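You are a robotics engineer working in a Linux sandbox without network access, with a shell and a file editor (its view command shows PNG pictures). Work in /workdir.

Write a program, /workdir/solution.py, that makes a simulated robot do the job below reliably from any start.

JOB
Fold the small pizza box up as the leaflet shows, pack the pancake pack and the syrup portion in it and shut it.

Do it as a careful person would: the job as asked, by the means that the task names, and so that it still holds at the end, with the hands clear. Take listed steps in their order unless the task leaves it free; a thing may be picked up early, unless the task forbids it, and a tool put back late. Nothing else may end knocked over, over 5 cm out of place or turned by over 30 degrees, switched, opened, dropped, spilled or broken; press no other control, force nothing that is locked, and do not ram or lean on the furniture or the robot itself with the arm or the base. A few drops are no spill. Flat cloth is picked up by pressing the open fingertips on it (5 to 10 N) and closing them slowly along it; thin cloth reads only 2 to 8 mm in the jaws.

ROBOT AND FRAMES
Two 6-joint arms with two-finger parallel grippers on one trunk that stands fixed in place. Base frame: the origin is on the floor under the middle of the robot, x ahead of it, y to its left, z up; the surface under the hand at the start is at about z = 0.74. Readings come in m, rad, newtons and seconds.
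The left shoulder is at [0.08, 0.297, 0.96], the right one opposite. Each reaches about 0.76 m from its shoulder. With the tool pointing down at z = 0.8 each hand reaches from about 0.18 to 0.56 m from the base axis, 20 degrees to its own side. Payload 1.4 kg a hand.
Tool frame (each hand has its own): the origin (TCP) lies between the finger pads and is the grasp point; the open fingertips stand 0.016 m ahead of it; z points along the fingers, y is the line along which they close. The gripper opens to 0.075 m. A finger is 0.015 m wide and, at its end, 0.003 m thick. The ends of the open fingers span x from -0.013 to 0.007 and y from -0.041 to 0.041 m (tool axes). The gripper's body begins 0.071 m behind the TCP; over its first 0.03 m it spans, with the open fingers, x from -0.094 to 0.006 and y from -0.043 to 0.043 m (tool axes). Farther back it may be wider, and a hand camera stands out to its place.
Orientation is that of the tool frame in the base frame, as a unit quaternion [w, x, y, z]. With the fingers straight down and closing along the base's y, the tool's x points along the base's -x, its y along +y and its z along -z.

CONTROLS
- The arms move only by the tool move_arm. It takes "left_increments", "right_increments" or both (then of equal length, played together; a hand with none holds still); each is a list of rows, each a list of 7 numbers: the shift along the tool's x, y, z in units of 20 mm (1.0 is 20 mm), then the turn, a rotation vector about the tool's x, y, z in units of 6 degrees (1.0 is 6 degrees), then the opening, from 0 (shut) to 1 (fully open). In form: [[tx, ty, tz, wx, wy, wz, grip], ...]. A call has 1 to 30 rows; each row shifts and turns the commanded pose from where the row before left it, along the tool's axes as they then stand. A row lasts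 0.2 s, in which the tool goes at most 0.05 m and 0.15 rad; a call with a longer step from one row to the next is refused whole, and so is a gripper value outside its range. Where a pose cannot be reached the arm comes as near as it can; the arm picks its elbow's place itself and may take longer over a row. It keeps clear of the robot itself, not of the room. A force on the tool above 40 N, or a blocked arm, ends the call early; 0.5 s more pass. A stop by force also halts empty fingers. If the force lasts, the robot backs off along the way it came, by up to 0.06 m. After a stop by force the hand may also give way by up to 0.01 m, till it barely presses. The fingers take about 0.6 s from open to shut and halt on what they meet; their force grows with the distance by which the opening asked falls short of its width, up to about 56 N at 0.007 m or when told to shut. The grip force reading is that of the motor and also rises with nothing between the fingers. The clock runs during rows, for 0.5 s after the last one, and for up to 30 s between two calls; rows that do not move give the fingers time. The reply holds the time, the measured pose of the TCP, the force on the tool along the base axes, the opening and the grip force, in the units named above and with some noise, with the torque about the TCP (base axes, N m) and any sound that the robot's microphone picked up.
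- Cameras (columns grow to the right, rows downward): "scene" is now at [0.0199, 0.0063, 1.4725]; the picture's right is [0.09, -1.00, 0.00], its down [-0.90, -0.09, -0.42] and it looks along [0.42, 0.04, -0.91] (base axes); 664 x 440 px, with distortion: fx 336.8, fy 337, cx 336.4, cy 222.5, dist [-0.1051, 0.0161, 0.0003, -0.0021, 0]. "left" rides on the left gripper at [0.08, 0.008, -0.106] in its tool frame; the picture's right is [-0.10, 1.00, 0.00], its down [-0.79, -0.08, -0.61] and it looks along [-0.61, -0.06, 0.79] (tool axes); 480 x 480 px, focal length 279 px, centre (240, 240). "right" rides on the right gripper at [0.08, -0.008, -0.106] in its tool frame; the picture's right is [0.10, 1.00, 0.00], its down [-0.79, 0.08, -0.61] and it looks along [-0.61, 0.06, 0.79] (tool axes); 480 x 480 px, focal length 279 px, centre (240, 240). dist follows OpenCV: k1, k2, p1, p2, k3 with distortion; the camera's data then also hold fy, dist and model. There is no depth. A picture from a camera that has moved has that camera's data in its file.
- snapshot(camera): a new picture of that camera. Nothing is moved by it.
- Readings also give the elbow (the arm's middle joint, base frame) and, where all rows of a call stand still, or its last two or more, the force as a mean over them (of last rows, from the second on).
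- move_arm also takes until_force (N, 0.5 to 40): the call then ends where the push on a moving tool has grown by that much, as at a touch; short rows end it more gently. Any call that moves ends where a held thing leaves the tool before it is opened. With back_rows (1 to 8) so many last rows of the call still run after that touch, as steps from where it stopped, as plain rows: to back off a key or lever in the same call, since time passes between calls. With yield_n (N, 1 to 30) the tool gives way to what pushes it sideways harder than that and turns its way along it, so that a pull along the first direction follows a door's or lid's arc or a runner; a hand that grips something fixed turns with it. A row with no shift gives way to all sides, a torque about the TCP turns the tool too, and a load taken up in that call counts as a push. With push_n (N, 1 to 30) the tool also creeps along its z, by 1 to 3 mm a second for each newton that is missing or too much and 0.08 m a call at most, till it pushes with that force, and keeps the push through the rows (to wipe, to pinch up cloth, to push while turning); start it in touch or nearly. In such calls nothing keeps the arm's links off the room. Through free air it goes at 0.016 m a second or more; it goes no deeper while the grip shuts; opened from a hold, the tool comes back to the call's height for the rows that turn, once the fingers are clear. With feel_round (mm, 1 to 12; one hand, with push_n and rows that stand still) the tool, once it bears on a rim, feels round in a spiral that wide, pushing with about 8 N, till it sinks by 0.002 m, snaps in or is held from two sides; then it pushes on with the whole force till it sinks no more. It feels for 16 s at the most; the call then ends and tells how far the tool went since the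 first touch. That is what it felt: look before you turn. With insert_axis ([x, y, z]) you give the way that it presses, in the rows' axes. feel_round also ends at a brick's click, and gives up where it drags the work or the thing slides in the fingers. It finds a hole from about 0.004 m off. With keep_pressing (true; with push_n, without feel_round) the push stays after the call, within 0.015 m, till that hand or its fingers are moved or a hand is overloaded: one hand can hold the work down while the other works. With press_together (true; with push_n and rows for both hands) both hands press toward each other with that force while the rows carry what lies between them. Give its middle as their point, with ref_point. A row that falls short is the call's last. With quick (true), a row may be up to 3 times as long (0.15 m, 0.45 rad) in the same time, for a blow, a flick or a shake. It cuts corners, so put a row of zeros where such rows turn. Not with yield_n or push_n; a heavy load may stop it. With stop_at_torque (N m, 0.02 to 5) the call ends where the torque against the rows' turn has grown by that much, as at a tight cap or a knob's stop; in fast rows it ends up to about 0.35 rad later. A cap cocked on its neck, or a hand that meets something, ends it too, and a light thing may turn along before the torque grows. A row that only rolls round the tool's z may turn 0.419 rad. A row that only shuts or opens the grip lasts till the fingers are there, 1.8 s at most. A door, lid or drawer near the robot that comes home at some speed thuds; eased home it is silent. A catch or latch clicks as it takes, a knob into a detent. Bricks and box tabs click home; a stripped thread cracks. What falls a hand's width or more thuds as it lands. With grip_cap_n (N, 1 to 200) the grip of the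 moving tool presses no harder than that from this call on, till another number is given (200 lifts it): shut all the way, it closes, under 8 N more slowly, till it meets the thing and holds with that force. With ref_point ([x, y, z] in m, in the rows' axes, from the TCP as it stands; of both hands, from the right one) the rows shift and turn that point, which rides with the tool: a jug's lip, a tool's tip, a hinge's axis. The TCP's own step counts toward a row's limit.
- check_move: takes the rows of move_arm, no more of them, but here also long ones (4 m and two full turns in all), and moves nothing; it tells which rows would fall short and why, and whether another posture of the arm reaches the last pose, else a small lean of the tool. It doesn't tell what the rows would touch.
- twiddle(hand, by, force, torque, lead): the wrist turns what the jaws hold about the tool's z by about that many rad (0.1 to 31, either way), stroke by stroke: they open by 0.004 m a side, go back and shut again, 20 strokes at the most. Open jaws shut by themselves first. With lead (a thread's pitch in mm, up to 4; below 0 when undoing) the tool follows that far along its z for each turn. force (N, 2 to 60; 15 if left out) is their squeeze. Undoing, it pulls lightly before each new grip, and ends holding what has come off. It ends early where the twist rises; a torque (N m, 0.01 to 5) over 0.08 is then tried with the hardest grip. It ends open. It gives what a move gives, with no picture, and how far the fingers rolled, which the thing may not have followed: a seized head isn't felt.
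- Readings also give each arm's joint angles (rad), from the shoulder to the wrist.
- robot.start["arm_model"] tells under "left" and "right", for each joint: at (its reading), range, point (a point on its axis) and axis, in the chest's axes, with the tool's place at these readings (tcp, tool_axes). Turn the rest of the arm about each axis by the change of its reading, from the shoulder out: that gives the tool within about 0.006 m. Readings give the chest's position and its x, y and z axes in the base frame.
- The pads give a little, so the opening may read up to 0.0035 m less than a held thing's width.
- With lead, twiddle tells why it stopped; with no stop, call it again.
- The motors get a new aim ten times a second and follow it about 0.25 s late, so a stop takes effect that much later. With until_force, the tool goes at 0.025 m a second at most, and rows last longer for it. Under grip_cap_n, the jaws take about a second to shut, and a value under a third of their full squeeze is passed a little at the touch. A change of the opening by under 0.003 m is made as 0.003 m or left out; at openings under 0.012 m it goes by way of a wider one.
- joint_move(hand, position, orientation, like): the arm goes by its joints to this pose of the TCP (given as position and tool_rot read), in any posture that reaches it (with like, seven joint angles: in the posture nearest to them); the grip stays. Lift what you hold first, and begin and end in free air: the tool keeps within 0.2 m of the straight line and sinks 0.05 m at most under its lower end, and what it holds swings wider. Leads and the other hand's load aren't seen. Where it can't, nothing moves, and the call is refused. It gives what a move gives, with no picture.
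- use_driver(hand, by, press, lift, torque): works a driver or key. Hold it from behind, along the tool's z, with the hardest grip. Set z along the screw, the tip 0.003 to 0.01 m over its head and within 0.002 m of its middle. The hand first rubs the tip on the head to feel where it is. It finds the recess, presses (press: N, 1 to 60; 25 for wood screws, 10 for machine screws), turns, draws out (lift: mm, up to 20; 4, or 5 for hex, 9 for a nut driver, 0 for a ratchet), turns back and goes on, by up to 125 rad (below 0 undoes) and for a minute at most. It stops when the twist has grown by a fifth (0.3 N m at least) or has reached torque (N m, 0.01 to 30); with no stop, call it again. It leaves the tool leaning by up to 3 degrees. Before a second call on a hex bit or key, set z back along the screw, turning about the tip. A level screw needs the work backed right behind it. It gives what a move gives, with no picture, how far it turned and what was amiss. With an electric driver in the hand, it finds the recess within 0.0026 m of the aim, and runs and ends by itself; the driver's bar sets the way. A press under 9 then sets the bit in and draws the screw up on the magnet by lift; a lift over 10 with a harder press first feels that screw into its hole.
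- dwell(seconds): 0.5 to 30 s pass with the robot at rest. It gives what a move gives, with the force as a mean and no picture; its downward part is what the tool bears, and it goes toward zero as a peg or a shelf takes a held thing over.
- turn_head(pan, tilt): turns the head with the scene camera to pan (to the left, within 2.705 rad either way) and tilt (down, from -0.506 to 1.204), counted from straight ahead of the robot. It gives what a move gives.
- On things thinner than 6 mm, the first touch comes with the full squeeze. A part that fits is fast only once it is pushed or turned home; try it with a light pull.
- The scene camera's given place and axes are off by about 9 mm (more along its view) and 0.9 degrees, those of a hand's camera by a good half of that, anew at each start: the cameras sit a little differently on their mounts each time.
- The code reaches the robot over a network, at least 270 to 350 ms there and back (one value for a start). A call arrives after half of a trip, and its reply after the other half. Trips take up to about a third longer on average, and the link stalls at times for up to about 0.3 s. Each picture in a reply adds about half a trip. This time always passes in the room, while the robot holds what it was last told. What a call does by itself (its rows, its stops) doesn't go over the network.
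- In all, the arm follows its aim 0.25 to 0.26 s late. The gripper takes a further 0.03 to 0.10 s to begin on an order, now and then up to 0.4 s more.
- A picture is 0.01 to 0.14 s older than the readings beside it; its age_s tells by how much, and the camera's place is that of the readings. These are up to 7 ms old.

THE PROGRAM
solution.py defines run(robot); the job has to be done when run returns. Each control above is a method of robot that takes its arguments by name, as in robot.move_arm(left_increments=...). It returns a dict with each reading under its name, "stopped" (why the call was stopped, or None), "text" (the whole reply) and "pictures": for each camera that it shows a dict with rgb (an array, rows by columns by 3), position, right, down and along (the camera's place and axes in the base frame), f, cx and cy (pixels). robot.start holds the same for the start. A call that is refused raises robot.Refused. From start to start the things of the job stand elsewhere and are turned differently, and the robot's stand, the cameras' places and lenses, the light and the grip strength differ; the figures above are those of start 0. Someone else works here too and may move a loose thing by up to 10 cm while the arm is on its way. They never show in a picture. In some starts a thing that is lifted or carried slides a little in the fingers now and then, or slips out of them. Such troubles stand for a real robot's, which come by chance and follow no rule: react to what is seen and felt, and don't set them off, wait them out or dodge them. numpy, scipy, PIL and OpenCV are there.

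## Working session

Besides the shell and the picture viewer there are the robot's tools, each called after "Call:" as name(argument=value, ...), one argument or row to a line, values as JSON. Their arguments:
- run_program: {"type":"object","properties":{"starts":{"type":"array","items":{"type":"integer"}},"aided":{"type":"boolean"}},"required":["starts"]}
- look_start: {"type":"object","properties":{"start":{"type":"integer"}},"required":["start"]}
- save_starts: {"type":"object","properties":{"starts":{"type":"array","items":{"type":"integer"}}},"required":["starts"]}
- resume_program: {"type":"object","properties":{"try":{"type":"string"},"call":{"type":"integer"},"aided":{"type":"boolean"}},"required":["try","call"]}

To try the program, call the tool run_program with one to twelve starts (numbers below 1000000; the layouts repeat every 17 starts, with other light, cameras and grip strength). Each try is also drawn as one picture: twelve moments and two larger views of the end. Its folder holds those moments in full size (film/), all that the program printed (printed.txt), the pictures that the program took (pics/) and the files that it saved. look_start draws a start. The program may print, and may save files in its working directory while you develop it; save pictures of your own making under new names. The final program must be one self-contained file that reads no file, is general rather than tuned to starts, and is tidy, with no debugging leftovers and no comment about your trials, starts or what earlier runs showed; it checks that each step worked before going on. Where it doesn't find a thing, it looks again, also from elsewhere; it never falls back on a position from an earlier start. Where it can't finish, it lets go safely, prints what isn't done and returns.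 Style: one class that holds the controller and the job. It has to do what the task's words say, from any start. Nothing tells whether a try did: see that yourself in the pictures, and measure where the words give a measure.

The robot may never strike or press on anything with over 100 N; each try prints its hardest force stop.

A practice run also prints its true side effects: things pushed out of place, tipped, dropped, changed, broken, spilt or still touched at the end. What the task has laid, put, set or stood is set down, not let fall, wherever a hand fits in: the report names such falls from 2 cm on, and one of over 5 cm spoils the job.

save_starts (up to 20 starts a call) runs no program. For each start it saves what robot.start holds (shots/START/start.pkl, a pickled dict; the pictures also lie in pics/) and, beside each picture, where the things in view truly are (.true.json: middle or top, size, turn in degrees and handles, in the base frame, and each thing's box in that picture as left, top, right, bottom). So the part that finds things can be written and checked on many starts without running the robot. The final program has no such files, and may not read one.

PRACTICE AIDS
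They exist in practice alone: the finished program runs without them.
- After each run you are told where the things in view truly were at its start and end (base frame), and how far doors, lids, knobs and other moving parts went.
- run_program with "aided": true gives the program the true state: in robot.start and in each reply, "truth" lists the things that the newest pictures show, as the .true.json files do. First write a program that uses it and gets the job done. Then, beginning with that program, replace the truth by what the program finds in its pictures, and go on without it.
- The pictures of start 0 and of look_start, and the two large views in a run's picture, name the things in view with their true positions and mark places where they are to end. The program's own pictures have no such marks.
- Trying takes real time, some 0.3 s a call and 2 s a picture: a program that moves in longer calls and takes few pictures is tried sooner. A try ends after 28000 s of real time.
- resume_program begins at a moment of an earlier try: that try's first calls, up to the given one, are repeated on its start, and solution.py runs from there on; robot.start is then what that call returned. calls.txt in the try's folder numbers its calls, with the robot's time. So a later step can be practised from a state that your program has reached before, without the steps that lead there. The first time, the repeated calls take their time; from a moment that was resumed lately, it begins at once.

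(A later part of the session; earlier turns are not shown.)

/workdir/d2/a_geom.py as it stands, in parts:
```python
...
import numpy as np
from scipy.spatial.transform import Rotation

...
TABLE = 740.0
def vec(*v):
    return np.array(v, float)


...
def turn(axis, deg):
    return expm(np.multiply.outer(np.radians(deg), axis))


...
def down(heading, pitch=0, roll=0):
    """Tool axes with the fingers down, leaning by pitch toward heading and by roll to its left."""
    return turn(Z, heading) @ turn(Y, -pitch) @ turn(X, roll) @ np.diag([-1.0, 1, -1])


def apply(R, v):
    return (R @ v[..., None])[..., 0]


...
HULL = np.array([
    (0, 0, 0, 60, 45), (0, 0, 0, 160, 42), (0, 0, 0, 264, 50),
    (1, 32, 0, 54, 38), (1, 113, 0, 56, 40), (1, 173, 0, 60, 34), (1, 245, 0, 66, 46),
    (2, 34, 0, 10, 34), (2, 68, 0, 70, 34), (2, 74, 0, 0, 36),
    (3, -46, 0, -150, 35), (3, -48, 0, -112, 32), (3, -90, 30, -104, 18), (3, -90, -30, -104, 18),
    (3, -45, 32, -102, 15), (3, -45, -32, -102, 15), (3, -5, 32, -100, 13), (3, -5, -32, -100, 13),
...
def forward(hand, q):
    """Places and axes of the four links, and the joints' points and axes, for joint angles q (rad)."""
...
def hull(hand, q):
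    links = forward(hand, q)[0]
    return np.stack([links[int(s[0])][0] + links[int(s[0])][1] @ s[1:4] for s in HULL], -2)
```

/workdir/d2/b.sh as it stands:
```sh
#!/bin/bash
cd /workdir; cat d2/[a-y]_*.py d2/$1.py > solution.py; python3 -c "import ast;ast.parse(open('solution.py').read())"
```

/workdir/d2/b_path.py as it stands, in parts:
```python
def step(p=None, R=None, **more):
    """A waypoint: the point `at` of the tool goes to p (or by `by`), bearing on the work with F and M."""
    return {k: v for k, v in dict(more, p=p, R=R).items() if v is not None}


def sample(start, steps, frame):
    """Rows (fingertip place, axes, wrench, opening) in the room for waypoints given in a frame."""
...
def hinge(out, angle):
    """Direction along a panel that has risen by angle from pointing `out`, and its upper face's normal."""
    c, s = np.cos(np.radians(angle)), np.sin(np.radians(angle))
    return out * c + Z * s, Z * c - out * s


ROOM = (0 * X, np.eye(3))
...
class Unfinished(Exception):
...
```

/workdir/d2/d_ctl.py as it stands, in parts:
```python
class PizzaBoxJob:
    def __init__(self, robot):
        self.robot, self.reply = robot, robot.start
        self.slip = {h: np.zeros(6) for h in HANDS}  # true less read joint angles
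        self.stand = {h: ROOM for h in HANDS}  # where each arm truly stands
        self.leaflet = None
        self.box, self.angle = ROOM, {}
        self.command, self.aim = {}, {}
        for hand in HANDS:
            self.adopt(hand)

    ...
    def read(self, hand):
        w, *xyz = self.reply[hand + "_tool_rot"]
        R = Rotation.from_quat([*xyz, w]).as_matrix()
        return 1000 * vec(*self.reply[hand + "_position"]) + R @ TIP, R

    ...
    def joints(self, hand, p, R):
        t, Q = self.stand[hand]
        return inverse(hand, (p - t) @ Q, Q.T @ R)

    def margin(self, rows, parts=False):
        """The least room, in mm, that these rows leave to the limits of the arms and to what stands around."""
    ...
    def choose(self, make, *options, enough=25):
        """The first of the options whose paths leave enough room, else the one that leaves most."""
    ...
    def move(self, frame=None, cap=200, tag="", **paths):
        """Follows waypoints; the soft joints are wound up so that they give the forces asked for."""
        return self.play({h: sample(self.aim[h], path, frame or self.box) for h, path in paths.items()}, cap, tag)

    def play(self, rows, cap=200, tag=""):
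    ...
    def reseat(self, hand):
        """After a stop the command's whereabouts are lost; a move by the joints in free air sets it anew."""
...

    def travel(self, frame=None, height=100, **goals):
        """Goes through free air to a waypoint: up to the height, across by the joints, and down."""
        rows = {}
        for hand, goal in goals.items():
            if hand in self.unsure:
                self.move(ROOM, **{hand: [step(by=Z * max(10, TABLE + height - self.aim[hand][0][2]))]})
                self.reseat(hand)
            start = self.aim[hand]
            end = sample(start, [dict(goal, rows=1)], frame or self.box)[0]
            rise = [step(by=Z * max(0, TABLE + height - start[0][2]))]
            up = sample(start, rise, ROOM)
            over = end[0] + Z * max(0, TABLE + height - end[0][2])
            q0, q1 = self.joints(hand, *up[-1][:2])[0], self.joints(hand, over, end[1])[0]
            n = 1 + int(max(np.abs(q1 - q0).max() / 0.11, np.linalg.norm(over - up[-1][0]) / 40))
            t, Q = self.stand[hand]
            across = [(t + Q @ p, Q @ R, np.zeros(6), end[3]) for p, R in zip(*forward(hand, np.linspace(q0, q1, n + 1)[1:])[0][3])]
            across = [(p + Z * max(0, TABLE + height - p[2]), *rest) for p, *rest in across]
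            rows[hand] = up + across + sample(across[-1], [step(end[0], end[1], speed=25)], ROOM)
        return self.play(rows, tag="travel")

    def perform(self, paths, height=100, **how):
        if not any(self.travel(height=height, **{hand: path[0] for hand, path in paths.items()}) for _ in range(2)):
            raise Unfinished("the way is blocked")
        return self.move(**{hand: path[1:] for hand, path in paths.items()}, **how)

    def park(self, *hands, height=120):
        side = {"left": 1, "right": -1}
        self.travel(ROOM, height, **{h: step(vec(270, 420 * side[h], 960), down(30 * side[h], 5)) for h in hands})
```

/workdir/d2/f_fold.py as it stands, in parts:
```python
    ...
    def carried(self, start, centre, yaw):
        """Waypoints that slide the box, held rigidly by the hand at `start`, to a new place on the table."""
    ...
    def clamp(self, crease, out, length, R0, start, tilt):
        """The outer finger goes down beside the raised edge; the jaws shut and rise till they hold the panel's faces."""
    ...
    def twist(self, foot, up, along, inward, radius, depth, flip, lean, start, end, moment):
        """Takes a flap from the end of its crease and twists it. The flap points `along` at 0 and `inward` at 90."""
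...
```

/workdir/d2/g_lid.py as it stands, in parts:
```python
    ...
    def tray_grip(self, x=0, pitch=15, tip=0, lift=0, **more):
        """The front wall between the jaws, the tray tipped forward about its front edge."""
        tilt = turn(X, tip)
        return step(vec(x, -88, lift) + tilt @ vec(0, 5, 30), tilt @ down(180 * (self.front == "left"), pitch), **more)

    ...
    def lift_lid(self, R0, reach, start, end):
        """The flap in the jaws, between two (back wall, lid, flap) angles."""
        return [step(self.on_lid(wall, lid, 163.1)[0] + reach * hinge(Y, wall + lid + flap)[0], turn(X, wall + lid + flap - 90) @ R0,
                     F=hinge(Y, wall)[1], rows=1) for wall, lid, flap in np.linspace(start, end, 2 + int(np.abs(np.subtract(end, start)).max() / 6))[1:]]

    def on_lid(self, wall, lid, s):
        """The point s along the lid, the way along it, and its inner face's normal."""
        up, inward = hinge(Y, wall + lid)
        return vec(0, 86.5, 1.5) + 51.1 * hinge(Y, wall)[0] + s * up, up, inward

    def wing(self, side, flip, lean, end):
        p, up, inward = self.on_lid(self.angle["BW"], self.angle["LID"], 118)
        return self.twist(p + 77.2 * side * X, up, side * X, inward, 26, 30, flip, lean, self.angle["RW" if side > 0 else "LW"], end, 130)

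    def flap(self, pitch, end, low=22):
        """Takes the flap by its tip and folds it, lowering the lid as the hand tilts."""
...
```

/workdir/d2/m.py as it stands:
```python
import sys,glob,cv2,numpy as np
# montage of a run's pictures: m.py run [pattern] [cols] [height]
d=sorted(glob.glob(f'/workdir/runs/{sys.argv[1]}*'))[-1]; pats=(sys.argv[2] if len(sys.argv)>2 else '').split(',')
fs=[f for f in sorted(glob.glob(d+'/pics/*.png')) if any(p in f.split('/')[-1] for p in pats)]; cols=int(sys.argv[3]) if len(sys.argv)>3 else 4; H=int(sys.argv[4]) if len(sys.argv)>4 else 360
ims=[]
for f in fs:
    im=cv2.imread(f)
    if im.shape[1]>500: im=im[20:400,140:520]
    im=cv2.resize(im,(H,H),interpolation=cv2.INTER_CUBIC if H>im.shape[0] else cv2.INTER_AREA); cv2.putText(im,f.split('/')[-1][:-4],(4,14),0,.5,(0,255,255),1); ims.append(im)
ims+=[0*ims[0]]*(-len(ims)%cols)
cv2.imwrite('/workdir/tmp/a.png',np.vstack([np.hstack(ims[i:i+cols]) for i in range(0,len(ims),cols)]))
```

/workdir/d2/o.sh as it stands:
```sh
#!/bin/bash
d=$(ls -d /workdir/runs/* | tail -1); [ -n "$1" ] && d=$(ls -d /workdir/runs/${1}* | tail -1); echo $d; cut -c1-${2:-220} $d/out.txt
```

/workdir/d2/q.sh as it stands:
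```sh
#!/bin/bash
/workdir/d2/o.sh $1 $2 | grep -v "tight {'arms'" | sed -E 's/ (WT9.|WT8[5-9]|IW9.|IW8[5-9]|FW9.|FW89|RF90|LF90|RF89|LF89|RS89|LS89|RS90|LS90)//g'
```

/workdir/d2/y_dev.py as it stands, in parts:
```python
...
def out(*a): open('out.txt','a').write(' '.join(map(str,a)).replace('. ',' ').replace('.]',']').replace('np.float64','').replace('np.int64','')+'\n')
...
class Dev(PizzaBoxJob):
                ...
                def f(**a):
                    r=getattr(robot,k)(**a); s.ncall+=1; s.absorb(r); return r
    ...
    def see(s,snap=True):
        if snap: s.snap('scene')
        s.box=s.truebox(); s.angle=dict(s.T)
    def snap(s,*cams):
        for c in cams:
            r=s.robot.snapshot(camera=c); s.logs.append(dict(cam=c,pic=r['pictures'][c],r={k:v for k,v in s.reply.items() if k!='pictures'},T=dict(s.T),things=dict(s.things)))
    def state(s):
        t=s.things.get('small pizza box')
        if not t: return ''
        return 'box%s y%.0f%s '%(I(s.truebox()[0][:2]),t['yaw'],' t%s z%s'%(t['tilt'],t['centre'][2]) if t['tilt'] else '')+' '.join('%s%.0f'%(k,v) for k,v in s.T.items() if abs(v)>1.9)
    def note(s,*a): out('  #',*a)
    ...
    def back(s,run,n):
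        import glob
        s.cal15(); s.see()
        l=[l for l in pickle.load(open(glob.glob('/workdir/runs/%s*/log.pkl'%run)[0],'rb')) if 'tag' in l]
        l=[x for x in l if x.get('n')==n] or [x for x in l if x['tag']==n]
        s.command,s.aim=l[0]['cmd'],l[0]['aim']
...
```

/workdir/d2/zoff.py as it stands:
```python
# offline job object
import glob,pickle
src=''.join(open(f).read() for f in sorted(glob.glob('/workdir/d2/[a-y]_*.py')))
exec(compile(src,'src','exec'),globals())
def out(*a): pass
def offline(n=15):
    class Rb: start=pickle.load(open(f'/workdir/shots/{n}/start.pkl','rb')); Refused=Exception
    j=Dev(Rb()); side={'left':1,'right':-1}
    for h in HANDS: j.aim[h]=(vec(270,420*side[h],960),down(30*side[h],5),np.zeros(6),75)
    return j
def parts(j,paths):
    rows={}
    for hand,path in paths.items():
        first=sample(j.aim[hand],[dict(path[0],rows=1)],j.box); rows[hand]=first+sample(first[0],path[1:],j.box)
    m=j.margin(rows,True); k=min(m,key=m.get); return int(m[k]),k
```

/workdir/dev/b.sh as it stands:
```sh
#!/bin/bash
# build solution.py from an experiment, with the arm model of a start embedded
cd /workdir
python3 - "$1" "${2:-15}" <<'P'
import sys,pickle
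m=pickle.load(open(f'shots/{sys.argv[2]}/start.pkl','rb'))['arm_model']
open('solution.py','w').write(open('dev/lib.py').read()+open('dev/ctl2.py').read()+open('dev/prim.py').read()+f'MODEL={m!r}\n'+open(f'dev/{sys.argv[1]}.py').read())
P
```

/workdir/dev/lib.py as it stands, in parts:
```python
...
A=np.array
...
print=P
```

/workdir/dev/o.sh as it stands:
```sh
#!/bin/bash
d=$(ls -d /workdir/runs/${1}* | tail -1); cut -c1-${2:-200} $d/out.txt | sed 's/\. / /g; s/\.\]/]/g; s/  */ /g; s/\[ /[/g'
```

```bash
cd /workdir; cat > tmp/f4.py <<'E'
exec(open('/workdir/d2/zoff.py').read()); j=offline()
o=vec(0,300.7,0)
k=lambda a:'%d%s'%(a[0],'A' if a[1]=='arms' else a[1][1][0])
for c in ((400,60),(430,30),(450,60)):
  for yaw in (175,186):
   for x,p in ((0,15),(50,35),(50,43),(-50,0)):
    j.box=(vec(*c,TABLE),turn(Z,yaw)); row=[]
    g=j.tray_grip(x,p); j.aim['left']=sample(j.aim['left'],[dict(g,rows=1)],j.box)[0]
    for pitch in (26,32):
        R0=down(180,pitch); path,r=j.clamp(o,Y,42.3,R0,21,32)
        row.append('%d: '%pitch+' '.join(k(a) for a in [parts(j,{'right':j.lift_lid(R0,r,(34,4,12),(90,L,-12))}) for L in (18,26,34,42)]))
    print(c,yaw,x,p,k(parts(j,{'left':[g,g]})),' | '.join(row))
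E
python3 tmp/f4.py
```

```text
(400, 60) 175 0 15 108p 26: 10j -75r -188r -296r | 32: 17A -28r -143r -252r
(400, 60) 175 50 35 29p 26: 10j -75r -188r -296r | 32: 29A -28r -143r -252r
(400, 60) 175 50 43 23p 26: 10j -75r -188r -296r | 32: 35j -28r -143r -252r
(400, 60) 175 -50 0 84j 26: 10j -75r -188r -296r | 32: 20A -28r -143r -252r
(400, 60) 186 0 15 92p 26: 18A -27r -123r -217r | 32: 19A -22A -65r -161r
(400, 60) 186 50 35 14p 26: 32j -27r -123r -217r | 32: 28A 7A -65r -161r
(400, 60) 186 50 43 7p 26: 32j -27r -123r -217r | 32: 29A 2A -65r -161r
(400, 60) 186 -50 0 95j 26: 32j -27r -123r -217r | 32: 39A -14A -65r -161r
(430, 30) 175 0 15 108t 26: 16A -55r -161r -264r | 32: 18A -23A -110r -215r
(430, 30) 175 50 35 59p 26: 20j -55r -161r -264r | 32: 29A -19j -110r -215r
(430, 30) 175 50 43 40t 26: 20j -55r -161r -264r | 32: 39A -19j -110r -215r
(430, 30) 175 -50 0 55j 26: 20j -55r -161r -264r | 32: 42A -19j -110r -215r
(430, 30) 186 0 15 108t 26: 18A -20A -94r -181r | 32: 19A -22A -58A -119r
(430, 30) 186 50 35 44p 26: 36A -15j -94r -181r | 32: 29A 8A -31r -119r
(430, 30) 186 50 43 37p 26: 35A -15j -94r -181r | 32: 29A 2A -31r -119r
(430, 30) 186 -50 0 73j 26: 40j -15j -94r -181r | 32: 47A 2A -41A -119r
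(450, 60) 175 0 15 108t 26: -40r -151r -260r -366r | 32: 13r -99r -209r -317r
(450, 60) 175 50 35 61t 26: -40r -151r -260r -366r | 32: 13r -99r -209r -317r
(450, 60) 175 50 43 40t 26: -40r -151r -260r -366r | 32: 13r -99r -209r -317r
(450, 60) 175 -50 0 41r 26: -40r -151r -260r -366r | 32: 13r -99r -209r -317r
(450, 60) 186 0 15 108t 26: -14r -102r -192r -282r | 32: 18A -38r -129r -220r
(450, 60) 186 50 35 61t 26: -14r -102r -192r -282r | 32: 28A -38r -129r -220r
(450, 60) 186 50 43 40t 26: -14r -102r -192r -282r | 32: 33A -38r -129r -220r
(450, 60) 186 -50 0 66j 26: -14r -102r -192r -282r | 32: 45A -38r -129r -220r
```

```bash
cd /workdir; cat > tmp/f4.py <<'E'
exec(open('/workdir/d2/zoff.py').read()); j=offline()
o=vec(0,300.7,0)
k=lambda a:'%d%s'%(a[0],'A' if a[1]=='arms' else a[1][1][0])
def best(f,*opts):
    b=max(((parts(j,{'right':f(*o)}),o) for o in itertools.product(*opts)),key=lambda t:t[0][0]); return k(b[0])+str(b[1]).replace(' ','')
def ftw(lean,flip,end,dirn=None):
    p,up,inw=j.on_lid(j.angle['BW'],j.angle['LID'],163.1)
    return sum(j.twist(p+45*X,X,up,inw,24,25,flip,lean,0,end,130),[])
for BW,LID in ((42,38),(40,20)):
 j.angle=dict(BW=BW,LID=LID,RW=0,LW=0,FL=0)
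 for c in ((400,85),(400,30),(450,60)):
  for yaw in (160,173,186,200):
    j.box=(vec(*c,TABLE),turn(Z,yaw))
    g=j.tray_grip(); j.aim['left']=sample(j.aim['left'],[dict(g,rows=1)],j.box)[0]
    print(BW+LID,c,yaw,'W',*[best(lambda f,l:sum(j.wing(side,f,l,135),[]),(1,-1),(-15,0,15,30)) for side in (1,-1)],'Ftip',best(lambda p:sum(j.flap(p,125,25),[]),(15,30,45)),'Fend',best(lambda l,f:ftw(l,f,130),(0,20,40),(1,-1)))
E
python3 tmp/f4.py
```

```text
80 (400, 85) 160 W 47A(-1,0) 81j(1,-15) Ftip -152r(45,) Fend -282j(40,1)
80 (400, 85) 173 W 4A(-1,15) 49j(1,-15) Ftip -110j(45,) Fend -10p(0,1)
80 (400, 85) 186 W -47j(-1,15) 5j(1,-15) Ftip -50A(45,) Fend -28j(0,1)
80 (400, 85) 200 W -65j(1,-15) -126r(1,-15) Ftip -24A(45,) Fend -42j(0,1)
80 (400, 30) 160 W 37j(-1,0) 73j(1,-15) Ftip -139j(45,) Fend -313j(40,1)
80 (400, 30) 173 W 0j(-1,15) 31j(1,-15) Ftip -48j(45,) Fend -34j(0,1)
80 (400, 30) 186 W -55j(-1,30) -5j(1,-15) Ftip -49A(45,) Fend -57j(0,1)
80 (400, 30) 200 W -40j(1,-15) -72r(1,-15) Ftip -14A(45,) Fend -70j(0,1)
80 (450, 60) 160 W 25j(-1,0) 63j(1,-15) Ftip -161r(45,) Fend -282j(40,1)
80 (450, 60) 173 W -12j(-1,15) 22j(1,-15) Ftip -83j(45,) Fend -9j(0,1)
80 (450, 60) 186 W -75j(-1,15) -84r(1,-15) Ftip -47A(45,) Fend -26j(0,1)
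80 (450, 60) 200 W -50j(1,0) -219r(-1,0) Ftip -9A(45,) Fend -34j(0,1)
60 (400, 85) 160 W 45p(-1,15) 93j(1,0) Ftip -34j(45,) Fend -317j(40,1)
60 (400, 85) 173 W 17p(-1,30) 46j(1,0) Ftip 27A(45,) Fend -30j(0,1)
60 (400, 85) 186 W -52j(-1,30) -29j(1,-15) Ftip 54A(45,) Fend -50j(0,1)
60 (400, 85) 200 W -24j(1,0) -101r(1,-15) Ftip 69A(45,) Fend -49j(20,1)
60 (400, 30) 160 W 44j(-1,15) 69j(1,0) Ftip -8p(45,) Fend -360j(40,1)
60 (400, 30) 173 W 6j(-1,30) 23j(1,0) Ftip 34A(45,) Fend -61j(0,1)
60 (400, 30) 186 W -48j(1,0) -53j(1,-15) Ftip 64A(45,) Fend -80j(20,1)
60 (400, 30) 200 W 1j(1,0) -91j(1,-15) Ftip 62A(45,) Fend -73j(20,1)
60 (450, 60) 160 W 41j(-1,15) 74j(1,0) Ftip -11j(45,) Fend -86j(0,1)
60 (450, 60) 173 W -7j(-1,30) 19j(1,0) Ftip 36A(45,) Fend -30j(0,1)
60 (450, 60) 186 W -56j(1,15) -44j(1,-15) Ftip 67A(45,) Fend -43j(20,1)
60 (450, 60) 200 W -9j(1,0) -221r(-1,0) Ftip 69A(45,) Fend -38j(20,1)
```

```bash
cd /workdir; cat > d2/e14.py <<'E'
def carry(j,c,yaw):
    j.move(tag='carry',cap=20,left=j.carried(j.tray_grip(),c,yaw)); j.see(False)
def experiment(j):
    j.back('057','raise'); h='right'; o=vec(0,300.7,0); R0=down(180,20); a=21
    path,r=j.clamp(o,Y,42.3,R0,a,32)
    j.move(tag='raise',right=j.lift_lid(R0,r,(60,10,-5),(92,18,-18))); j.see(False)
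    j.move(tag='crease',right=j.lift_lid(R0,r,(92,18,-18),(50,55,-14))); j.see()
    j.move(tag='leave',right=j.lift_lid(R0,r,(50,55,-14),(38,24,3))+[step(width=40,rows=3),step(by=45*hinge(Y,65)[0])]); j.see(False)
    j.park('right',height=280)
    carry(j,(410,70),157)
    for side in (1,-1):
        take,fold,leave=j.wing(side,*j.choose(lambda *o:{'right':sum(j.wing(side,*o),[])},(1,-1),(15,0),(138,120)))
        j.perform({'right':take},height=270,tag='take'); j.move(tag='fold',right=fold); j.snap('scene'); j.move(tag='leave',right=leave); j.see()
    j.park('right',height=280)
    carry(j,(420,70),190)
    take,fold,leave=j.flap(*j.choose(lambda *o:{'right':sum(j.flap(*o),[])},(35,45),(130,115)))
    j.perform({'right':take},height=260,tag='take'); j.move(tag='fold',right=fold); j.snap('scene'); j.move(tag='leave',right=leave); j.see()
    j.park('right',height=280); j.see(); out(j.state())
E
d2/b.sh e14
```

```text
(no output)
```

Call:
resume_program(
  try="057_start15",
  call=242,
  aided=true,
)

```text
start 15: the program ran to its end; ended at 705 s after 1 calls; force stops 0; side effects: pancake box front is still touched; pancake box inner is still touched; pancake box flap is still touched; picture: runs/059_start15/film.png
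truly, at the start (base frame, m): small pizza box middle [0.366, 0.077, 0.741], turned -177.0 degrees; pancake pack middle [0.451, 0.386, 0.751], turned 76.0 degrees; small pizza box inside top [0.366, 0.075, 0.743], turned -177.0 degrees; syrup portion middle [0.339, -0.407, 0.749], turned 131.0 degrees; small pizza box lid flap middle [0.384, -0.244, 0.741], turned to 0.0 degrees (shut 90.0, open 0.0); small pizza box right lid wing middle [0.282, -0.151, 0.741], turned to 0.0 degrees (shut 90.0, open 0.0); small pizza box inner wall middle [0.356, 0.246, 0.741], turned to -0.0 degrees (shut 90.0, open 0.0); small pizza box wall top middle [0.358, 0.218, 0.741], turned to -0.0 degrees (shut 90.0, open 0.0); small pizza box lid middle [0.378, -0.142, 0.741], turned to 0.0 degrees (shut 90.0, open 0.0); small pizza box right front ear middle [0.252, 0.183, 0.741], turned to -0.0 degrees (shut 90.0, open 0.0); small pizza box front wall middle [0.359, 0.189, 0.741], turned to -0.0 degrees (shut 90.0, open 0.0); small pizza box left lid wing middle [0.475, -0.14, 0.741], turned to 0.0 degrees (shut 90.0, open 0.0)
truly, at the end (base frame, m): small pizza box middle [0.396, 0.085, 0.743], turned -175.0 degrees; pancake pack middle [0.451, 0.386, 0.751], turned 76.0 degrees; small pizza box inside top [0.396, 0.084, 0.745], turned -175.0 degrees; syrup portion middle [0.339, -0.407, 0.749], turned 131.0 degrees; small pizza box wall top middle [0.388, 0.169, 0.793], turned to 89.4 degrees (shut 90.0, open 0.0); small pizza box inner wall middle [0.389, 0.166, 0.768], turned to 91.1 degrees (shut 90.0, open 0.0); small pizza box front wall middle [0.388, 0.172, 0.767], turned to 89.6 degrees (shut 90.0, open 0.0); small pizza box lid flap middle [0.41, -0.094, 0.959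], turned to -5.7 degrees (shut 90.0, open 0.0); small pizza box right front ear middle [0.336, 0.165, 0.768], turned to 89.6 degrees (shut 90.0, open 0.0); small pizza box right side middle [0.314, 0.079, 0.769], turned to 89.1 degrees (shut 90.0, open 0.0); small pizza box left side middle [0.477, 0.093, 0.769], turned to 89.1 degrees (shut 90.0, open 0.0); small pizza box lid middle [0.407, -0.058, 0.863], turned to 16.9 degrees (shut 90.0, open 0.0); small pizza box right lid wing middle [0.311, -0.067, 0.866], turned to 0.4 degrees (shut 90.0, open 0.0); small pizza box left lid wing middle [0.504, -0.051, 0.866], turned to 0.4 degrees (shut 90.0, open 0.0); small pizza box right back ear middle [0.349, -0.003, 0.77], turned to 86.7 degrees (shut 90.0, open 0.0); small pizza box left back ear middle [0.456, 0.006, 0.771], turned to 86.7 degrees (shut 90.0, open 0.0)
truly, parts that move: small pizza box lid flap turns from 90 (shut) to 0 (open) degrees: 0 at the start, -5.7 to 0 on the way, -5.7 at the end; small pizza box right lid wing turns from 90 (shut) to 0 (open) degrees: 0 at the start, 0 to 0.4 on the way, 0.4 at the end; small pizza box inner wall turns from 90 (shut) to 0 (open) degrees: -0 at the start, -0 to 91.1 on the way, 91.1 at the end; small pizza box wall top turns from 90 (shut) to 0 (open) degrees: -0 at the start, -0 to 89.4 on the way, 89.4 at the end; small pizza box lid turns from 90 (shut) to 0 (open) degrees: 0 at the start, 0 to 16.9 on the way, 16.9 at the end; small pizza box right front ear turns from 90 (shut) to 0 (open) degrees: -0 at the start, -0 to 89.6 on the way, 89.6 at the end; small pizza box front wall turns from 90 (shut) to 0 (open) degrees: -0 at the start, -0 to 89.6 on the way, 89.6 at the end; small pizza box left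 lid wing turns from 90 (shut) to 0 (open) degrees: 0 at the start, 0 to 0.4 on the way, 0.4 at the end
```

```bash
cd /workdir; d2/q.sh; python3 d2/m.py 059 scene 4 340
```

```text
/workdir/runs/059_start15
  tight {'r reach': -39, 'r joints': -29}
UNFINISHED there is no room for the next move
```

```bash
cd /workdir; cat > d2/e14.py <<'E'
def carry(j,c,yaw):
    j.move(tag='carry',cap=20,left=j.carried(j.tray_grip(),c,yaw)); j.see(False)
def experiment(j):
    j.back('057','raise'); h='right'; o=vec(0,300.7,0); R0=down(180,20); a=21
    path,r=j.clamp(o,Y,42.3,R0,a,32)
    j.move(tag='leave',right=j.lift_lid(R0,r,(60,10,-5),(28,8,8))+[step(width=40,rows=3),step(by=45*hinge(Y,45)[0])]); j.see(False)
    j.park('right',height=240)
    carry(j,(395,35),188); j.see()
    R0=down(180,30); take=j.flap(30,100)[0]; A=j.angle; now=(A['BW'],A['LID'],A['FL'])
    j.perform({'right':take},height=200,tag='take'); r=22
    way=lambda L,M:{'right':j.lift_lid(R0,r,now,(92,L,-18))+j.lift_lid(R0,r,(92,L,-18),(50,M,-14))}
    L,M=j.choose(way,(20,16,12,8),(58,52,45),enough=8)
    j.move(tag='raise',right=j.lift_lid(R0,r,now,(92,L,-18))); j.see(False)
    j.move(tag='crease',right=j.lift_lid(R0,r,(92,L,-18),(50,M,-14))); j.see()
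    j.move(tag='leave',right=j.lift_lid(R0,r,(50,M,-14),(38,24,3))+[step(width=40,rows=3),step(by=45*hinge(Y,65)[0])]); j.see(False)
    j.park('right',height=280)
    carry(j,(410,70),157)
    for side in (1,-1):
        take,fold,leave=j.wing(side,*j.choose(lambda *o:{'right':sum(j.wing(side,*o),[])},(1,-1),(15,0),(138,120)))
        j.perform({'right':take},height=270,tag='take'); j.move(tag='fold',right=fold); j.snap('scene'); j.move(tag='leave',right=leave); j.see()
    j.park('right',height=280)
    carry(j,(420,70),190)
    take,fold,leave=j.flap(*j.choose(lambda *o:{'right':sum(j.flap(*o),[])},(35,45),(130,115)))
    j.perform({'right':take},height=260,tag='take'); j.move(tag='fold',right=fold); j.snap('scene'); j.move(tag='leave',right=leave); j.see()
    j.park('right',height=280); j.see(); out(j.state())
E
d2/b.sh e14
```

```text
(no output)
```

Call:
resume_program(
  try="057_start15",
  call=242,
  aided=true,
)

```text
start 15: the program ran to its end; ended at 761 s after 20 calls; force stops 0; side effects: pancake box front is still touched; pancake box inner is still touched; picture: runs/060_start15/film.png
truly, at the start (base frame, m): small pizza box middle [0.366, 0.077, 0.741], turned -177.0 degrees; pancake pack middle [0.451, 0.386, 0.751], turned 76.0 degrees; small pizza box inside top [0.366, 0.075, 0.743], turned -177.0 degrees; syrup portion middle [0.339, -0.407, 0.749], turned 131.0 degrees; small pizza box lid flap middle [0.384, -0.244, 0.741], turned to 0.0 degrees (shut 90.0, open 0.0); small pizza box right lid wing middle [0.282, -0.151, 0.741], turned to 0.0 degrees (shut 90.0, open 0.0); small pizza box inner wall middle [0.356, 0.246, 0.741], turned to -0.0 degrees (shut 90.0, open 0.0); small pizza box wall top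 middle [0.358, 0.218, 0.741], turned to -0.0 degrees (shut 90.0, open 0.0); small pizza box lid middle [0.378, -0.142, 0.741], turned to 0.0 degrees (shut 90.0, open 0.0); small pizza box right front ear middle [0.252, 0.183, 0.741], turned to -0.0 degrees (shut 90.0, open 0.0); small pizza box front wall middle [0.359, 0.189, 0.741], turned to -0.0 degrees (shut 90.0, open 0.0); small pizza box left lid wing middle [0.475, -0.14, 0.741], turned to 0.0 degrees (shut 90.0, open 0.0)
truly, at the end (base frame, m): small pizza box middle [0.407, 0.069, 0.742], turned 158.0 degrees; pancake pack middle [0.451, 0.386, 0.751], turned 76.0 degrees; small pizza box inside top [0.407, 0.067, 0.743], turned 158.0 degrees; small pizza box wall top middle [0.439, 0.146, 0.793], turned to 85.1 degrees (shut 90.0, open 0.0); small pizza box inner wall middle [0.438, 0.143, 0.768], turned to 95.4 degrees (shut 90.0, open 0.0); small pizza box front wall middle [0.441, 0.149, 0.767], turned to 89.5 degrees (shut 90.0, open 0.0); small pizza box right front ear middle [0.391, 0.166, 0.768], turned to 89.6 degrees (shut 90.0, open 0.0); small pizza box lid flap middle [0.314, -0.159, 0.905], turned to -3.3 degrees (shut 90.0, open 0.0); small pizza box right lid wing middle [0.266, -0.057, 0.839], turned to 73.6 degrees (shut 90.0, open 0.0); small pizza box right side middle [0.332, 0.1, 0.768], turned to 88.9 degrees (shut 90.0, open 0.0); small pizza box left side middle [0.483, 0.038, 0.767], turned to 88.9 degrees (shut 90.0, open 0.0); small pizza box lid middle [0.337, -0.101, 0.824], turned to 33.0 degrees (shut 90.0, open 0.0); small pizza box right back ear middle [0.324, 0.008, 0.768], turned to 79.9 degrees (shut 90.0, open 0.0); small pizza box left back ear middle [0.424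, -0.033, 0.768], turned to 79.9 degrees (shut 90.0, open 0.0); small pizza box back wall middle [0.365, -0.033, 0.751], turned to 19.8 degrees (shut 90.0, open 0.0); small pizza box left lid wing middle [0.426, -0.14, 0.827], turned to 0.3 degrees (shut 90.0, open 0.0)
truly, parts that move: small pizza box lid flap turns from 90 (shut) to 0 (open) degrees: 0 at the start, -21.9 to 7.3 on the way, -3.3 at the end; small pizza box right lid wing turns from 90 (shut) to 0 (open) degrees: 0 at the start, 0 to 136.3 on the way, 73.6 at the end; small pizza box inner wall turns from 90 (shut) to 0 (open) degrees: -0 at the start, -0 to 95.4 on the way, 95.4 at the end; small pizza box wall top turns from 90 (shut) to 0 (open) degrees: -0 at the start, -0 to 89.4 on the way, 85.1 at the end; small pizza box lid turns from 90 (shut) to 0 (open) degrees: 0 at the start, 0 to 59.3 on the way, 33 at the end; small pizza box right front ear turns from 90 (shut) to 0 (open) degrees: -0 at the start, -0 to 90 on the way, 89.6 at the end; small pizza box front wall turns from 90 (shut) to 0 (open) degrees: -0 at the start, -0 to 90.5 on the way, 89.5 at the end; small pizza box left lid wing turns from 90 (shut) to 0 (open) degrees: 0 at the start, 0 to 0.4 on the way, 0.3 at the end
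```

```bash
cd /workdir; d2/q.sh; python3 d2/m.py 060 scene 4 340
```

```text
/workdir/runs/060_start15
leave[2] r[2 314 169] e[2 0 -3] F[0 1 1] w40/0 | box[395 87] y-175 RB80 LB80 LID8 FL7 
carry[4] l[11 -33 30] e[2 -2 0] F[0 2 -3] w9/24 | box[393 38] y-172 RB80 LB80 BW19 LID7 FL7 
take[7] r[0 299 100] e[0 -1 -2] F[0 1 0] w2/58 | box[393 38] y-172 RB80 LB80 BW19 LID7 FL7 
  # choose ((19.909671907827374), (16, 58))
raise[8] r[0 45 227] e[0 11 -3] F[-2 -3 2] w2/58 | box[393 34] y-172 t3 z0.747 RB87 LB80 BW19 LID58 FL-22 
crease[9] r[-2 65 220] e[-2 -3 3] F[1 0 0] w2/58 | box[394 39] y-172 RB86 LB80 BW19 LID59 FL-13 
leave[11] r[0 231 234] e[0 -1 -3] F[0 1 1] w40/0 | box[393 38] y-171 RB80 LB80 BW19 LID32 
  tight {'r joints': -5}
carry[13] l[-64 -100 29] e[2 -1 -1] F[-1 -1 1] w9/24 | box[407 69] y158 RB80 LB80 BW21 LID32 
  # choose ((19.932066644896018), (-1, 0, 138))
  tight {'r joints': 0}
take[16] r[104 206 111] e[1 1 -2] F[1 0 -1] w2/58 | box[407 69] y157 RB80 LB80 BW21 LID32 
fold[17] r[59 192 124] e[1 0 0] F[-1 1 -1] w2/58 | box[408 69] y158 RB80 LB80 BW21 LID32 RW136 FL-13 
leave[19] r[81 211 163] e[1 -1 -1] F[0 0 1] w26/0 | box[407 69] y158 RB80 LB80 BW21 LID33 RW74 FL-3 
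  # choose ((46.20338740337977), (1, 15, 138))
  tight {'r joints': -25}
UNFINISHED there is no room for the next move
```

```bash
cd /workdir; cat > d2/c_card.py <<'E'

# ---- The blank. Its frame has x toward the right side, y toward the lid and z up from the table.
def mirrored(points):
    return [(-x, y) for x, y in reversed(points)]


def symmetric(points):
    return points + mirrored(points)


SIDE = [(81.5, -83.2), (132.5, -83.2), (132.5, 83.2), (81.5, 83.2)]
BACK_EAR = [(84.5, 83.2), (130.5, 83.2), (130.5, 123), (120, 142), (84.5, 142)]
FRONT_EAR = [(x, -y) for x, y in reversed(BACK_EAR)]
WING = [(77.2, 144), (88, 147.5), (98, 155), (109, 170), (119.5, 192), (119.5, 277), (77.2, 293)]
# For each panel: the one it hangs on, a point of its crease, the way it points when flat, and its outline.
PANELS = {
    "floor": (None, None, None, symmetric([(81.5, -86.5), (81.5, 86.5)])),
    "RS": ("floor", (81.5, 0), X, SIDE), "LS": ("floor", (-81.5, 0), -X, mirrored(SIDE)),
    "RF": ("RS", (0, -83.2), -Y, FRONT_EAR), "LF": ("LS", (0, -83.2), -Y, mirrored(FRONT_EAR)),
    "RB": ("RS", (0, 83.2), Y, BACK_EAR), "LB": ("LS", (0, 83.2), Y, mirrored(BACK_EAR)),
    "FW": ("floor", (0, -86.5), -Y, symmetric([(82.5, -137.5), (82.5, -86.5)])),
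    "WT": ("FW", (0, -137.5), -Y, symmetric([(78.5, -144.4), (78.5, -137.5)])),
    "IW": ("WT", (0, -144.4), -Y, symmetric([(27, -193), (28, -196), (60, -196), (61.5, -193), (75.5, -193), (78.5, -144.4)])),
    "BW": ("floor", (0, 86.5), Y, symmetric([(81.5, 86.5), (81.5, 137.6)])),
    "LID": ("BW", (0, 137.6), Y, symmetric([(77.2, 137.6), (77.2, 300.7)])),
    "RW": ("LID", (77.2, 0), X, WING), "LW": ("LID", (-77.2, 0), -X, mirrored(WING)),
    "FL": ("LID", (0, 300.7), Y, symmetric([(71, 300.7), (60, 343)]))}


def placements(angle, box):
    """Where each panel's flat coordinates go, as a shift and a rotation, for these crease angles."""
    placed = {"floor": box}
    for name, (parent, point, out, _) in PANELS.items():
        if parent:
            (t, R), p, Q = placed[parent], vec(*point, 1.5), turn(np.cross(out, Z), angle[name])
            placed[name] = t + R @ (p - Q @ p), R @ Q
    return placed


def scatter(outline, gap=14):
    """Points all over a convex outline."""
    corners = np.c_[outline, np.full(len(outline), 1.5)]
    rim = np.concatenate([np.linspace(a, b, 2 + int(np.linalg.norm(b - a) / gap))[:-1] for a, b in zip(corners, np.roll(corners, -1, 0))])
    grid = np.mgrid[-140:140:2 * gap, -200:350:2 * gap, 1.5:2].reshape(3, -1).T
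    return np.r_[rim, [p for p in grid if cv2.pointPolygonTest(np.float32(outline), p[:2], False) > 0] or rim[:1]]


CARD = {name: scatter(panel[3]) for name, panel in PANELS.items()}
E
python3 - <<'E'
import re
s=open('/workdir/d2/d_ctl.py').read()
a=s.index('    def travel('); b=s.index('    def perform(')
new='''    def clearance(self, hand, rows):
        """For each row, how far the hand and the forearm stay from the card, the things and the table."""
        p, R, _, width = map(np.array, zip(*rows))
        points = [t + CARD[name] @ Q.T for name, (t, Q) in placements(self.angle, self.box).items()]
        fingers = [p + apply(R, np.outer(width / 2, side * Y) - back * Z) for side in (1, -1) for back in (8, 30, 52)]
        balls = np.concatenate([hull(hand, self.joints(hand, p, R)[0])[:, 4:], np.stack(fingers, 1)], 1)
        gaps = np.minimum(cKDTree(np.concatenate(points + list(self.loose.values()))).query(balls)[0], balls[..., 2] - TABLE)
        return (gaps - np.r_[HULL[4:, 4], [8, 12, 16] * 2]).min(1)

    def route(self, hand, start, end):
        """Rows through free air: away from the start, across by the joints, and in to the end."""
        t, Q = self.stand[hand]
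        rest = forward(hand, np.radians([0, 10, -10, 65, 0, 0]))[0][3]

        def away(row, up, back):
            return (row[0] + up * Z - back * row[1][:, 2], row[1], np.zeros(6), row[3])

        def across(a, b):
            q0, q1 = self.joints(hand, *a[:2])[0], self.joints(hand, *b[:2])[0]
            n = 2 + int(max(np.abs(q1 - q0).max() / 0.11, np.linalg.norm(b[0] - a[0]) / 38))
            return [(t + Q @ p, Q @ R, np.zeros(6), end[3]) for p, R in zip(*forward(hand, np.linspace(q0, q1, n)[1:])[0][3])]

        def exits(row):
            ways = [sample(row, [step(*away(row, *way)[:2], speed=25)], ROOM)
                    for way in ((0, 0), (30, 0), (0, 40), (70, 0), (40, 50), (120, 0), (0, 100), (80, 80), (180, 0))]
            floor, room = min(self.clearance(hand, [row])[0], 25) - 6, min(self.margin({hand: [row]}), 10) - 6
            return [way for way in ways if self.clearance(hand, way).min() >= floor and self.margin({hand: way}) >= room] or ways[:1]

        options = []
        for leave, enter in itertools.product(exits(start), exits(end)):
            for via in ([], [(*rest, np.zeros(6), end[3])]):
                stops = [leave[-1]] + via + [enter[-1]]
                middle = sum((across(a, b) for a, b in zip(stops, stops[1:])), [])
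                options.append((leave + middle + enter[-2::-1] + [end], middle))
        best = None
        for rows, middle in sorted(options, key=lambda option: len(option[0])):
            room = min(self.clearance(hand, middle).min() - 15, self.margin({hand: middle}))
            if best is None or room > best[0]:
                best = room, rows
            if room >= 10:
                break
        self.note("route", round(best[0]), len(best[1])) if best[0] < 10 else 0
        return best[1]

    def travel(self, frame=None, **goals):
        for hand, goal in goals.items():
            for attempt in range(2):
                if hand in self.unsure:
                    self.move(ROOM, **{hand: [step(by=Z * max(10, TABLE + 80 - self.aim[hand][0][2]))]})
                    self.reseat(hand)
                end = sample(self.aim[hand], [dict(goal, rows=1)], frame or self.box)[0]
                if self.play({hand: self.route(hand, self.aim[hand], end)}, tag="travel"):
                    break
            else:
                raise Unfinished("the way is blocked")

'''
s=s[:a]+new+s[b:]
a=s.index('    def perform('); 
s=s[:a]+'''    def perform(self, paths, height=0, **how):
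        self.travel(**{hand: path[0] for hand, path in paths.items()})
        return self.move(**{hand: path[1:] for hand, path in paths.items()}, **how)

    def park(self, *hands, height=0):
        side = {"left": 1, "right": -1}
        self.travel(ROOM, **{h: step(vec(270, 420 * side[h], 960), down(30 * side[h], 5)) for h in hands})
'''
s=s.replace("self.box, self.angle = ROOM, {}","self.box, self.angle, self.loose = ROOM, dict.fromkeys(PANELS, 0.0), {}")
open('/workdir/d2/d_ctl.py','w').write(s)
s=open('/workdir/d2/a_geom.py').read().replace("from scipy.spatial.transform","from scipy.spatial import cKDTree\nfrom scipy.spatial.transform"); open('/workdir/d2/a_geom.py','w').write(s)
E
cat > tmp/f5.py <<'E'
exec(open('/workdir/d2/zoff.py').read()); j=offline(); import time
Dev.note=lambda s,*a:print(*a)
print(forward('right', np.radians([0, 10, -10, 65, 0, 0]))[0][3])
j.box=(vec(407,69,TABLE),turn(Z,158)); j.angle.update(RS=90,LS=90,RF=90,LF=90,RB=80,LB=80,FW=90,WT=90,IW=90,BW=21,LID=33,RW=74)
j.aim['left']=sample(j.aim['left'],[dict(j.tray_grip(),rows=1)],j.box)[0]
row=lambda s:sample(j.aim['right'],[dict(s,rows=1)],j.box)[0]
j.angle['RW']=0; a=sample(j.aim['right'],sum(j.wing(1,-1,0,138),[]),j.box)[-1]; j.angle['RW']=74
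b=row(j.wing(-1,1,15,138)[0][0])
for s,e in ((a,b),(j.aim['right'],b),(b,j.aim['right'])):
    t=time.time(); r=j.route('right',s,e); print(len(r),time.time()-t,j.clearance('right',r),j.margin({'right':r}))
E
python3 tmp/f5.py
```

```text
(array([ 439., -300., 1029.]), array([[-1.,  0.,  0.],
       [ 0.,  1.,  0.],
       [-0.,  0., -1.]]))
15 0.24260926246643066 [25. 35. 39. 42. 44. 44. 43. 41. 38. 36. 43. 57. 48. 37. 24.] 29.82409066952766
10 0.13713622093200684 [209. 197. 167. 137. 108.  84.  66.  60.  42.  24.] 42.10811048642372
10 0.13208293914794922 [ 24.  47.  58.  73.  96. 123. 151. 180. 209. 209.] 46.670241444405356
```

```bash
cd /workdir; cat >> d2/g_lid.py <<'E'

    def shove(self, pitch, wall, lid, s, tilt=None, **more):
        """One finger bears on the back of the lid at s; without a tilt, the other one bears on the back wall."""
        p, _, inward = self.on_lid(wall, lid, s)
        p, width = p - 3 * inward, 0
        if tilt is None:
            along, inward = hinge(Y, wall)
            _, dy, dz = vec(0, 86.5, 1.5) + 38 * along - 2 * inward - p
            width, tilt = np.hypot(dy, dz), np.degrees(np.arctan2(dy, -dz))
        R = turn(X, tilt - 90) @ down(180 * (self.front == "left"), pitch)
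        return step(p, R, width=width, at=(1 if self.front == "left" else -1) * Y * width / 2, **more)
E
cat > d2/e15.py <<'E'
def carry(j,c,yaw):
    j.move(tag='carry',cap=20,left=j.carried(j.tray_grip(),c,yaw)); j.see(False)
def experiment(j):
    j.back('060',19)
    for side in (-1,):
        take,fold,leave=j.wing(side,*j.choose(lambda *o:{'right':sum(j.wing(side,*o),[])},(1,-1),(15,0),(138,120)))
        j.perform({'right':take},tag='take'); j.move(tag='fold',right=fold); j.snap('scene'); j.move(tag='leave',right=leave); j.see()
    j.park('right')
    carry(j,(420,60),190); j.see()
    take,fold,leave=j.flap(*j.choose(lambda *o:{'right':sum(j.flap(*o),[])},(35,45),(136,125,115)))
    j.perform({'right':take},tag='take'); j.move(tag='fold',right=fold); j.snap('scene'); j.move(tag='leave',right=leave); j.see()
    j.park('right'); j.see(); out(j.state())
    j.move(left=[step(width=40,rows=3),step(by=60*Z)]); j.see(); out(j.state())
E
d2/b.sh e15; cat > tmp/f5.py <<'E'
exec(open('/workdir/d2/zoff.py').read()); j=offline(); import time
k=lambda a:'%d%s'%(a[0],'A' if a[1]=='arms' else a[1][1][0])
for c in ((420,60),(400,20),(450,60)):
 for yaw in (160,175,190):
  j.box=(vec(*c,TABLE),turn(Z,yaw))
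  j.aim['left']=sample(j.aim['left'],[step(vec(0,-84,55),turn(X,40)@down(180,10),rows=1)],j.box)[0]
  print(c,yaw,' | '.join(' '.join(k(parts(j,{'right':[j.shove(p,*a)]*2})) for a in ((20,22,150,20),(50,35,100,45),(80,30,60,40),(90,30,50),(90,70,50),(90,90,50))) for p in (0,20,35)))
E
python3 tmp/f5.py
```

```text
(420, 60) 160 40p 125p 113p 63t 106t 120t | 12p 86p 78p 34j 79p 88p | -38j 61p 61p 5j 67p 73p
(420, 60) 175 48j 120j 115j 63t 106t 120t | 57j 119p 106p 63t 101p 104p | 54j 89j 83p 28j 77t 76t
(420, 60) 190 -33j 76j 101j 56j 106t 87j | 44j 126j 124j 63t 103t 111t | 57j 130j 116p 58t 77t 76t
(400, 20) 160 25p 112p 96p 63t 95p 110p | 0p 69j 60p 18j 59p 69p | -23j 45j 42p -20j 47p 53p
(400, 20) 175 54j 116j 110j 63t 106t 120t | 46j 103p 87p 63t 82p 84p | 47p 71j 64p 12j 63p 65p
(400, 20) 190 -44j 74j 100j 54j 106t 105j | 44j 120j 117j 63t 103t 109p | 45j 114j 96p 58t 77t 76t
(450, 60) 160 53j 139j 135t 63t 106t 120t | 35j 104j 105p 49j 103t 111t | -8j 80j 91p 19j 77t 76t
(450, 60) 175 48j 119j 113j 63t 106t 104j | 58j 145p 133t 63t 103t 111t | 72j 106j 110j 43j 77t 76t
(450, 60) 190 -67j 55j 95j 55j 96j 55r | 44j 125j 122j 63t 103t 111t | 58j 146j 120t 58t 77t 76t
```

Call:
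resume_program(
  try="060_start15",
  call=262,
  aided=true,
)

```text
start 15: the program ran to its end; ended at 813 s after 20 calls; force stops 0; side effects: none; picture: runs/061_start15/film.png
truly, at the start (base frame, m): small pizza box middle [0.366, 0.077, 0.741], turned -177.0 degrees; pancake pack middle [0.451, 0.386, 0.751], turned 76.0 degrees; small pizza box inside top [0.366, 0.075, 0.743], turned -177.0 degrees; syrup portion middle [0.339, -0.407, 0.749], turned 131.0 degrees; small pizza box lid flap middle [0.384, -0.244, 0.741], turned to 0.0 degrees (shut 90.0, open 0.0); small pizza box right lid wing middle [0.282, -0.151, 0.741], turned to 0.0 degrees (shut 90.0, open 0.0); small pizza box inner wall middle [0.356, 0.246, 0.741], turned to -0.0 degrees (shut 90.0, open 0.0); small pizza box wall top middle [0.358, 0.218, 0.741], turned to -0.0 degrees (shut 90.0, open 0.0); small pizza box lid middle [0.378, -0.142, 0.741], turned to 0.0 degrees (shut 90.0, open 0.0); small pizza box right front ear middle [0.252, 0.183, 0.741], turned to -0.0 degrees (shut 90.0, open 0.0); small pizza box front wall middle [0.359, 0.189, 0.741], turned to -0.0 degrees (shut 90.0, open 0.0); small pizza box left lid wing middle [0.475, -0.14, 0.741], turned to 0.0 degrees (shut 90.0, open 0.0)
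truly, at the end (base frame, m): small pizza box middle [0.421, 0.061, 0.741], turned -170.0 degrees; pancake pack middle [0.451, 0.386, 0.751], turned 76.0 degrees; small pizza box inside top [0.421, 0.059, 0.743], turned -170.0 degrees; syrup portion middle [0.339, -0.407, 0.749], turned 131.0 degrees; small pizza box wall top middle [0.407, 0.143, 0.793], turned to 84.2 degrees (shut 90.0, open 0.0); small pizza box inner wall middle [0.408, 0.139, 0.768], turned to 95.0 degrees (shut 90.0, open 0.0); small pizza box front wall middle [0.406, 0.146, 0.767], turned to 89.5 degrees (shut 90.0, open 0.0); small pizza box right front ear middle [0.355, 0.134, 0.768], turned to 89.6 degrees (shut 90.0, open 0.0); small pizza box right side middle [0.34, 0.047, 0.767], turned to 88.9 degrees (shut 90.0, open 0.0); small pizza box left side middle [0.502, 0.074, 0.767], turned to 88.9 degrees (shut 90.0, open 0.0); small pizza box right back ear middle [0.383, -0.036, 0.768], turned to 78.4 degrees (shut 90.0, open 0.0); small pizza box left back ear middle [0.49, -0.019, 0.768], turned to 77.0 degrees (shut 90.0, open 0.0); small pizza box back wall middle [0.44, -0.05, 0.746], turned to 10.4 degrees (shut 90.0, open 0.0); small pizza box right lid wing middle [0.371, -0.138, 0.822], turned to 73.5 degrees (shut 90.0, open 0.0); small pizza box lid middle [0.455, -0.134, 0.805], turned to 31.5 degrees (shut 90.0, open 0.0); small pizza box left lid wing middle [0.534, -0.11, 0.822], turned to 74.0 degrees (shut 90.0, open 0.0)
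truly, parts that move: small pizza box lid flap turns from 90 (shut) to 0 (open) degrees: 0 at the start, -21.9 to 138.9 on the way, 75.2 at the end; small pizza box right lid wing turns from 90 (shut) to 0 (open) degrees: 0 at the start, 0 to 136.3 on the way, 73.5 at the end; small pizza box inner wall turns from 90 (shut) to 0 (open) degrees: -0 at the start, -0 to 95.4 on the way, 95 at the end; small pizza box wall top turns from 90 (shut) to 0 (open) degrees: -0 at the start, -0 to 89.4 on the way, 84.2 at the end; small pizza box lid turns from 90 (shut) to 0 (open) degrees: 0 at the start, 0 to 59.3 on the way, 31.5 at the end; small pizza box right front ear turns from 90 (shut) to 0 (open) degrees: -0 at the start, -0 to 90 on the way, 89.6 at the end; small pizza box front wall turns from 90 (shut) to 0 (open) degrees: -0 at the start, -0 to 90.5 on the way, 89.5 at the end; small pizza box left lid wing turns from 90 (shut) to 0 (open) degrees: 0 at the start, 0 to 137.5 on the way, 74 at the end
```

```bash
cd /workdir; d2/q.sh; python3 d2/m.py 061 scene 4 340
```

```text
/workdir/runs/061_start15
  # choose ((46.38295954107703), (1, 15, 138))
take[3] r[-103 206 115] e[0 0 2] F[0 -1 0] w2/58 | box[408 69] y158 RB80 LB80 BW20 LID33 RW74 FL-3 
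fold[4] r[-57 193 122] e[1 1 -1] F[0 0 -1] w2/58 | box[408 69] y158 RB80 LB78 BW17 LID36 RW74 LW138 FL-3 
leave[6] r[-81 202 168] e[1 0 -2] F[0 0 0] w26/0 | box[407 69] y158 RB78 LB78 BW17 LID33 RW74 LW74 FL-3 
carry[9] l[26 -69 30] e[-2 -2 0] F[3 2 -2] w9/23 | box[422 61] y-170 RB79 LB78 BW17 LID32 RW74 LW74 FL-3 
  # choose ((50.49950071844921), (35, 136))
take[12] r[-2 256 160] e[-2 0 3] F[0 -1 -1] w2/58 | box[422 61] y-170 RB78 LB78 BW17 LID33 RW74 LW74 FL-3 
fold[13] r[-2 265 65] e[-2 -3 3] F[0 1 -1] w2/58 | box[422 60] y-170 RB78 LB78 LID18 RW74 LW74 FL139 
leave[15] r[1 212 181] e[1 0 0] F[-1 -1 0] w30/0 | box[421 60] y-170 RB78 LB77 BW10 LID32 RW74 LW74 FL75 
box[421 61] y-170 RB78 LB77 BW10 LID32 RW74 LW74 FL75
box[421 61] y-170 RB78 LB77 WT84 BW10 LID32 RW74 LW74 FL75
```

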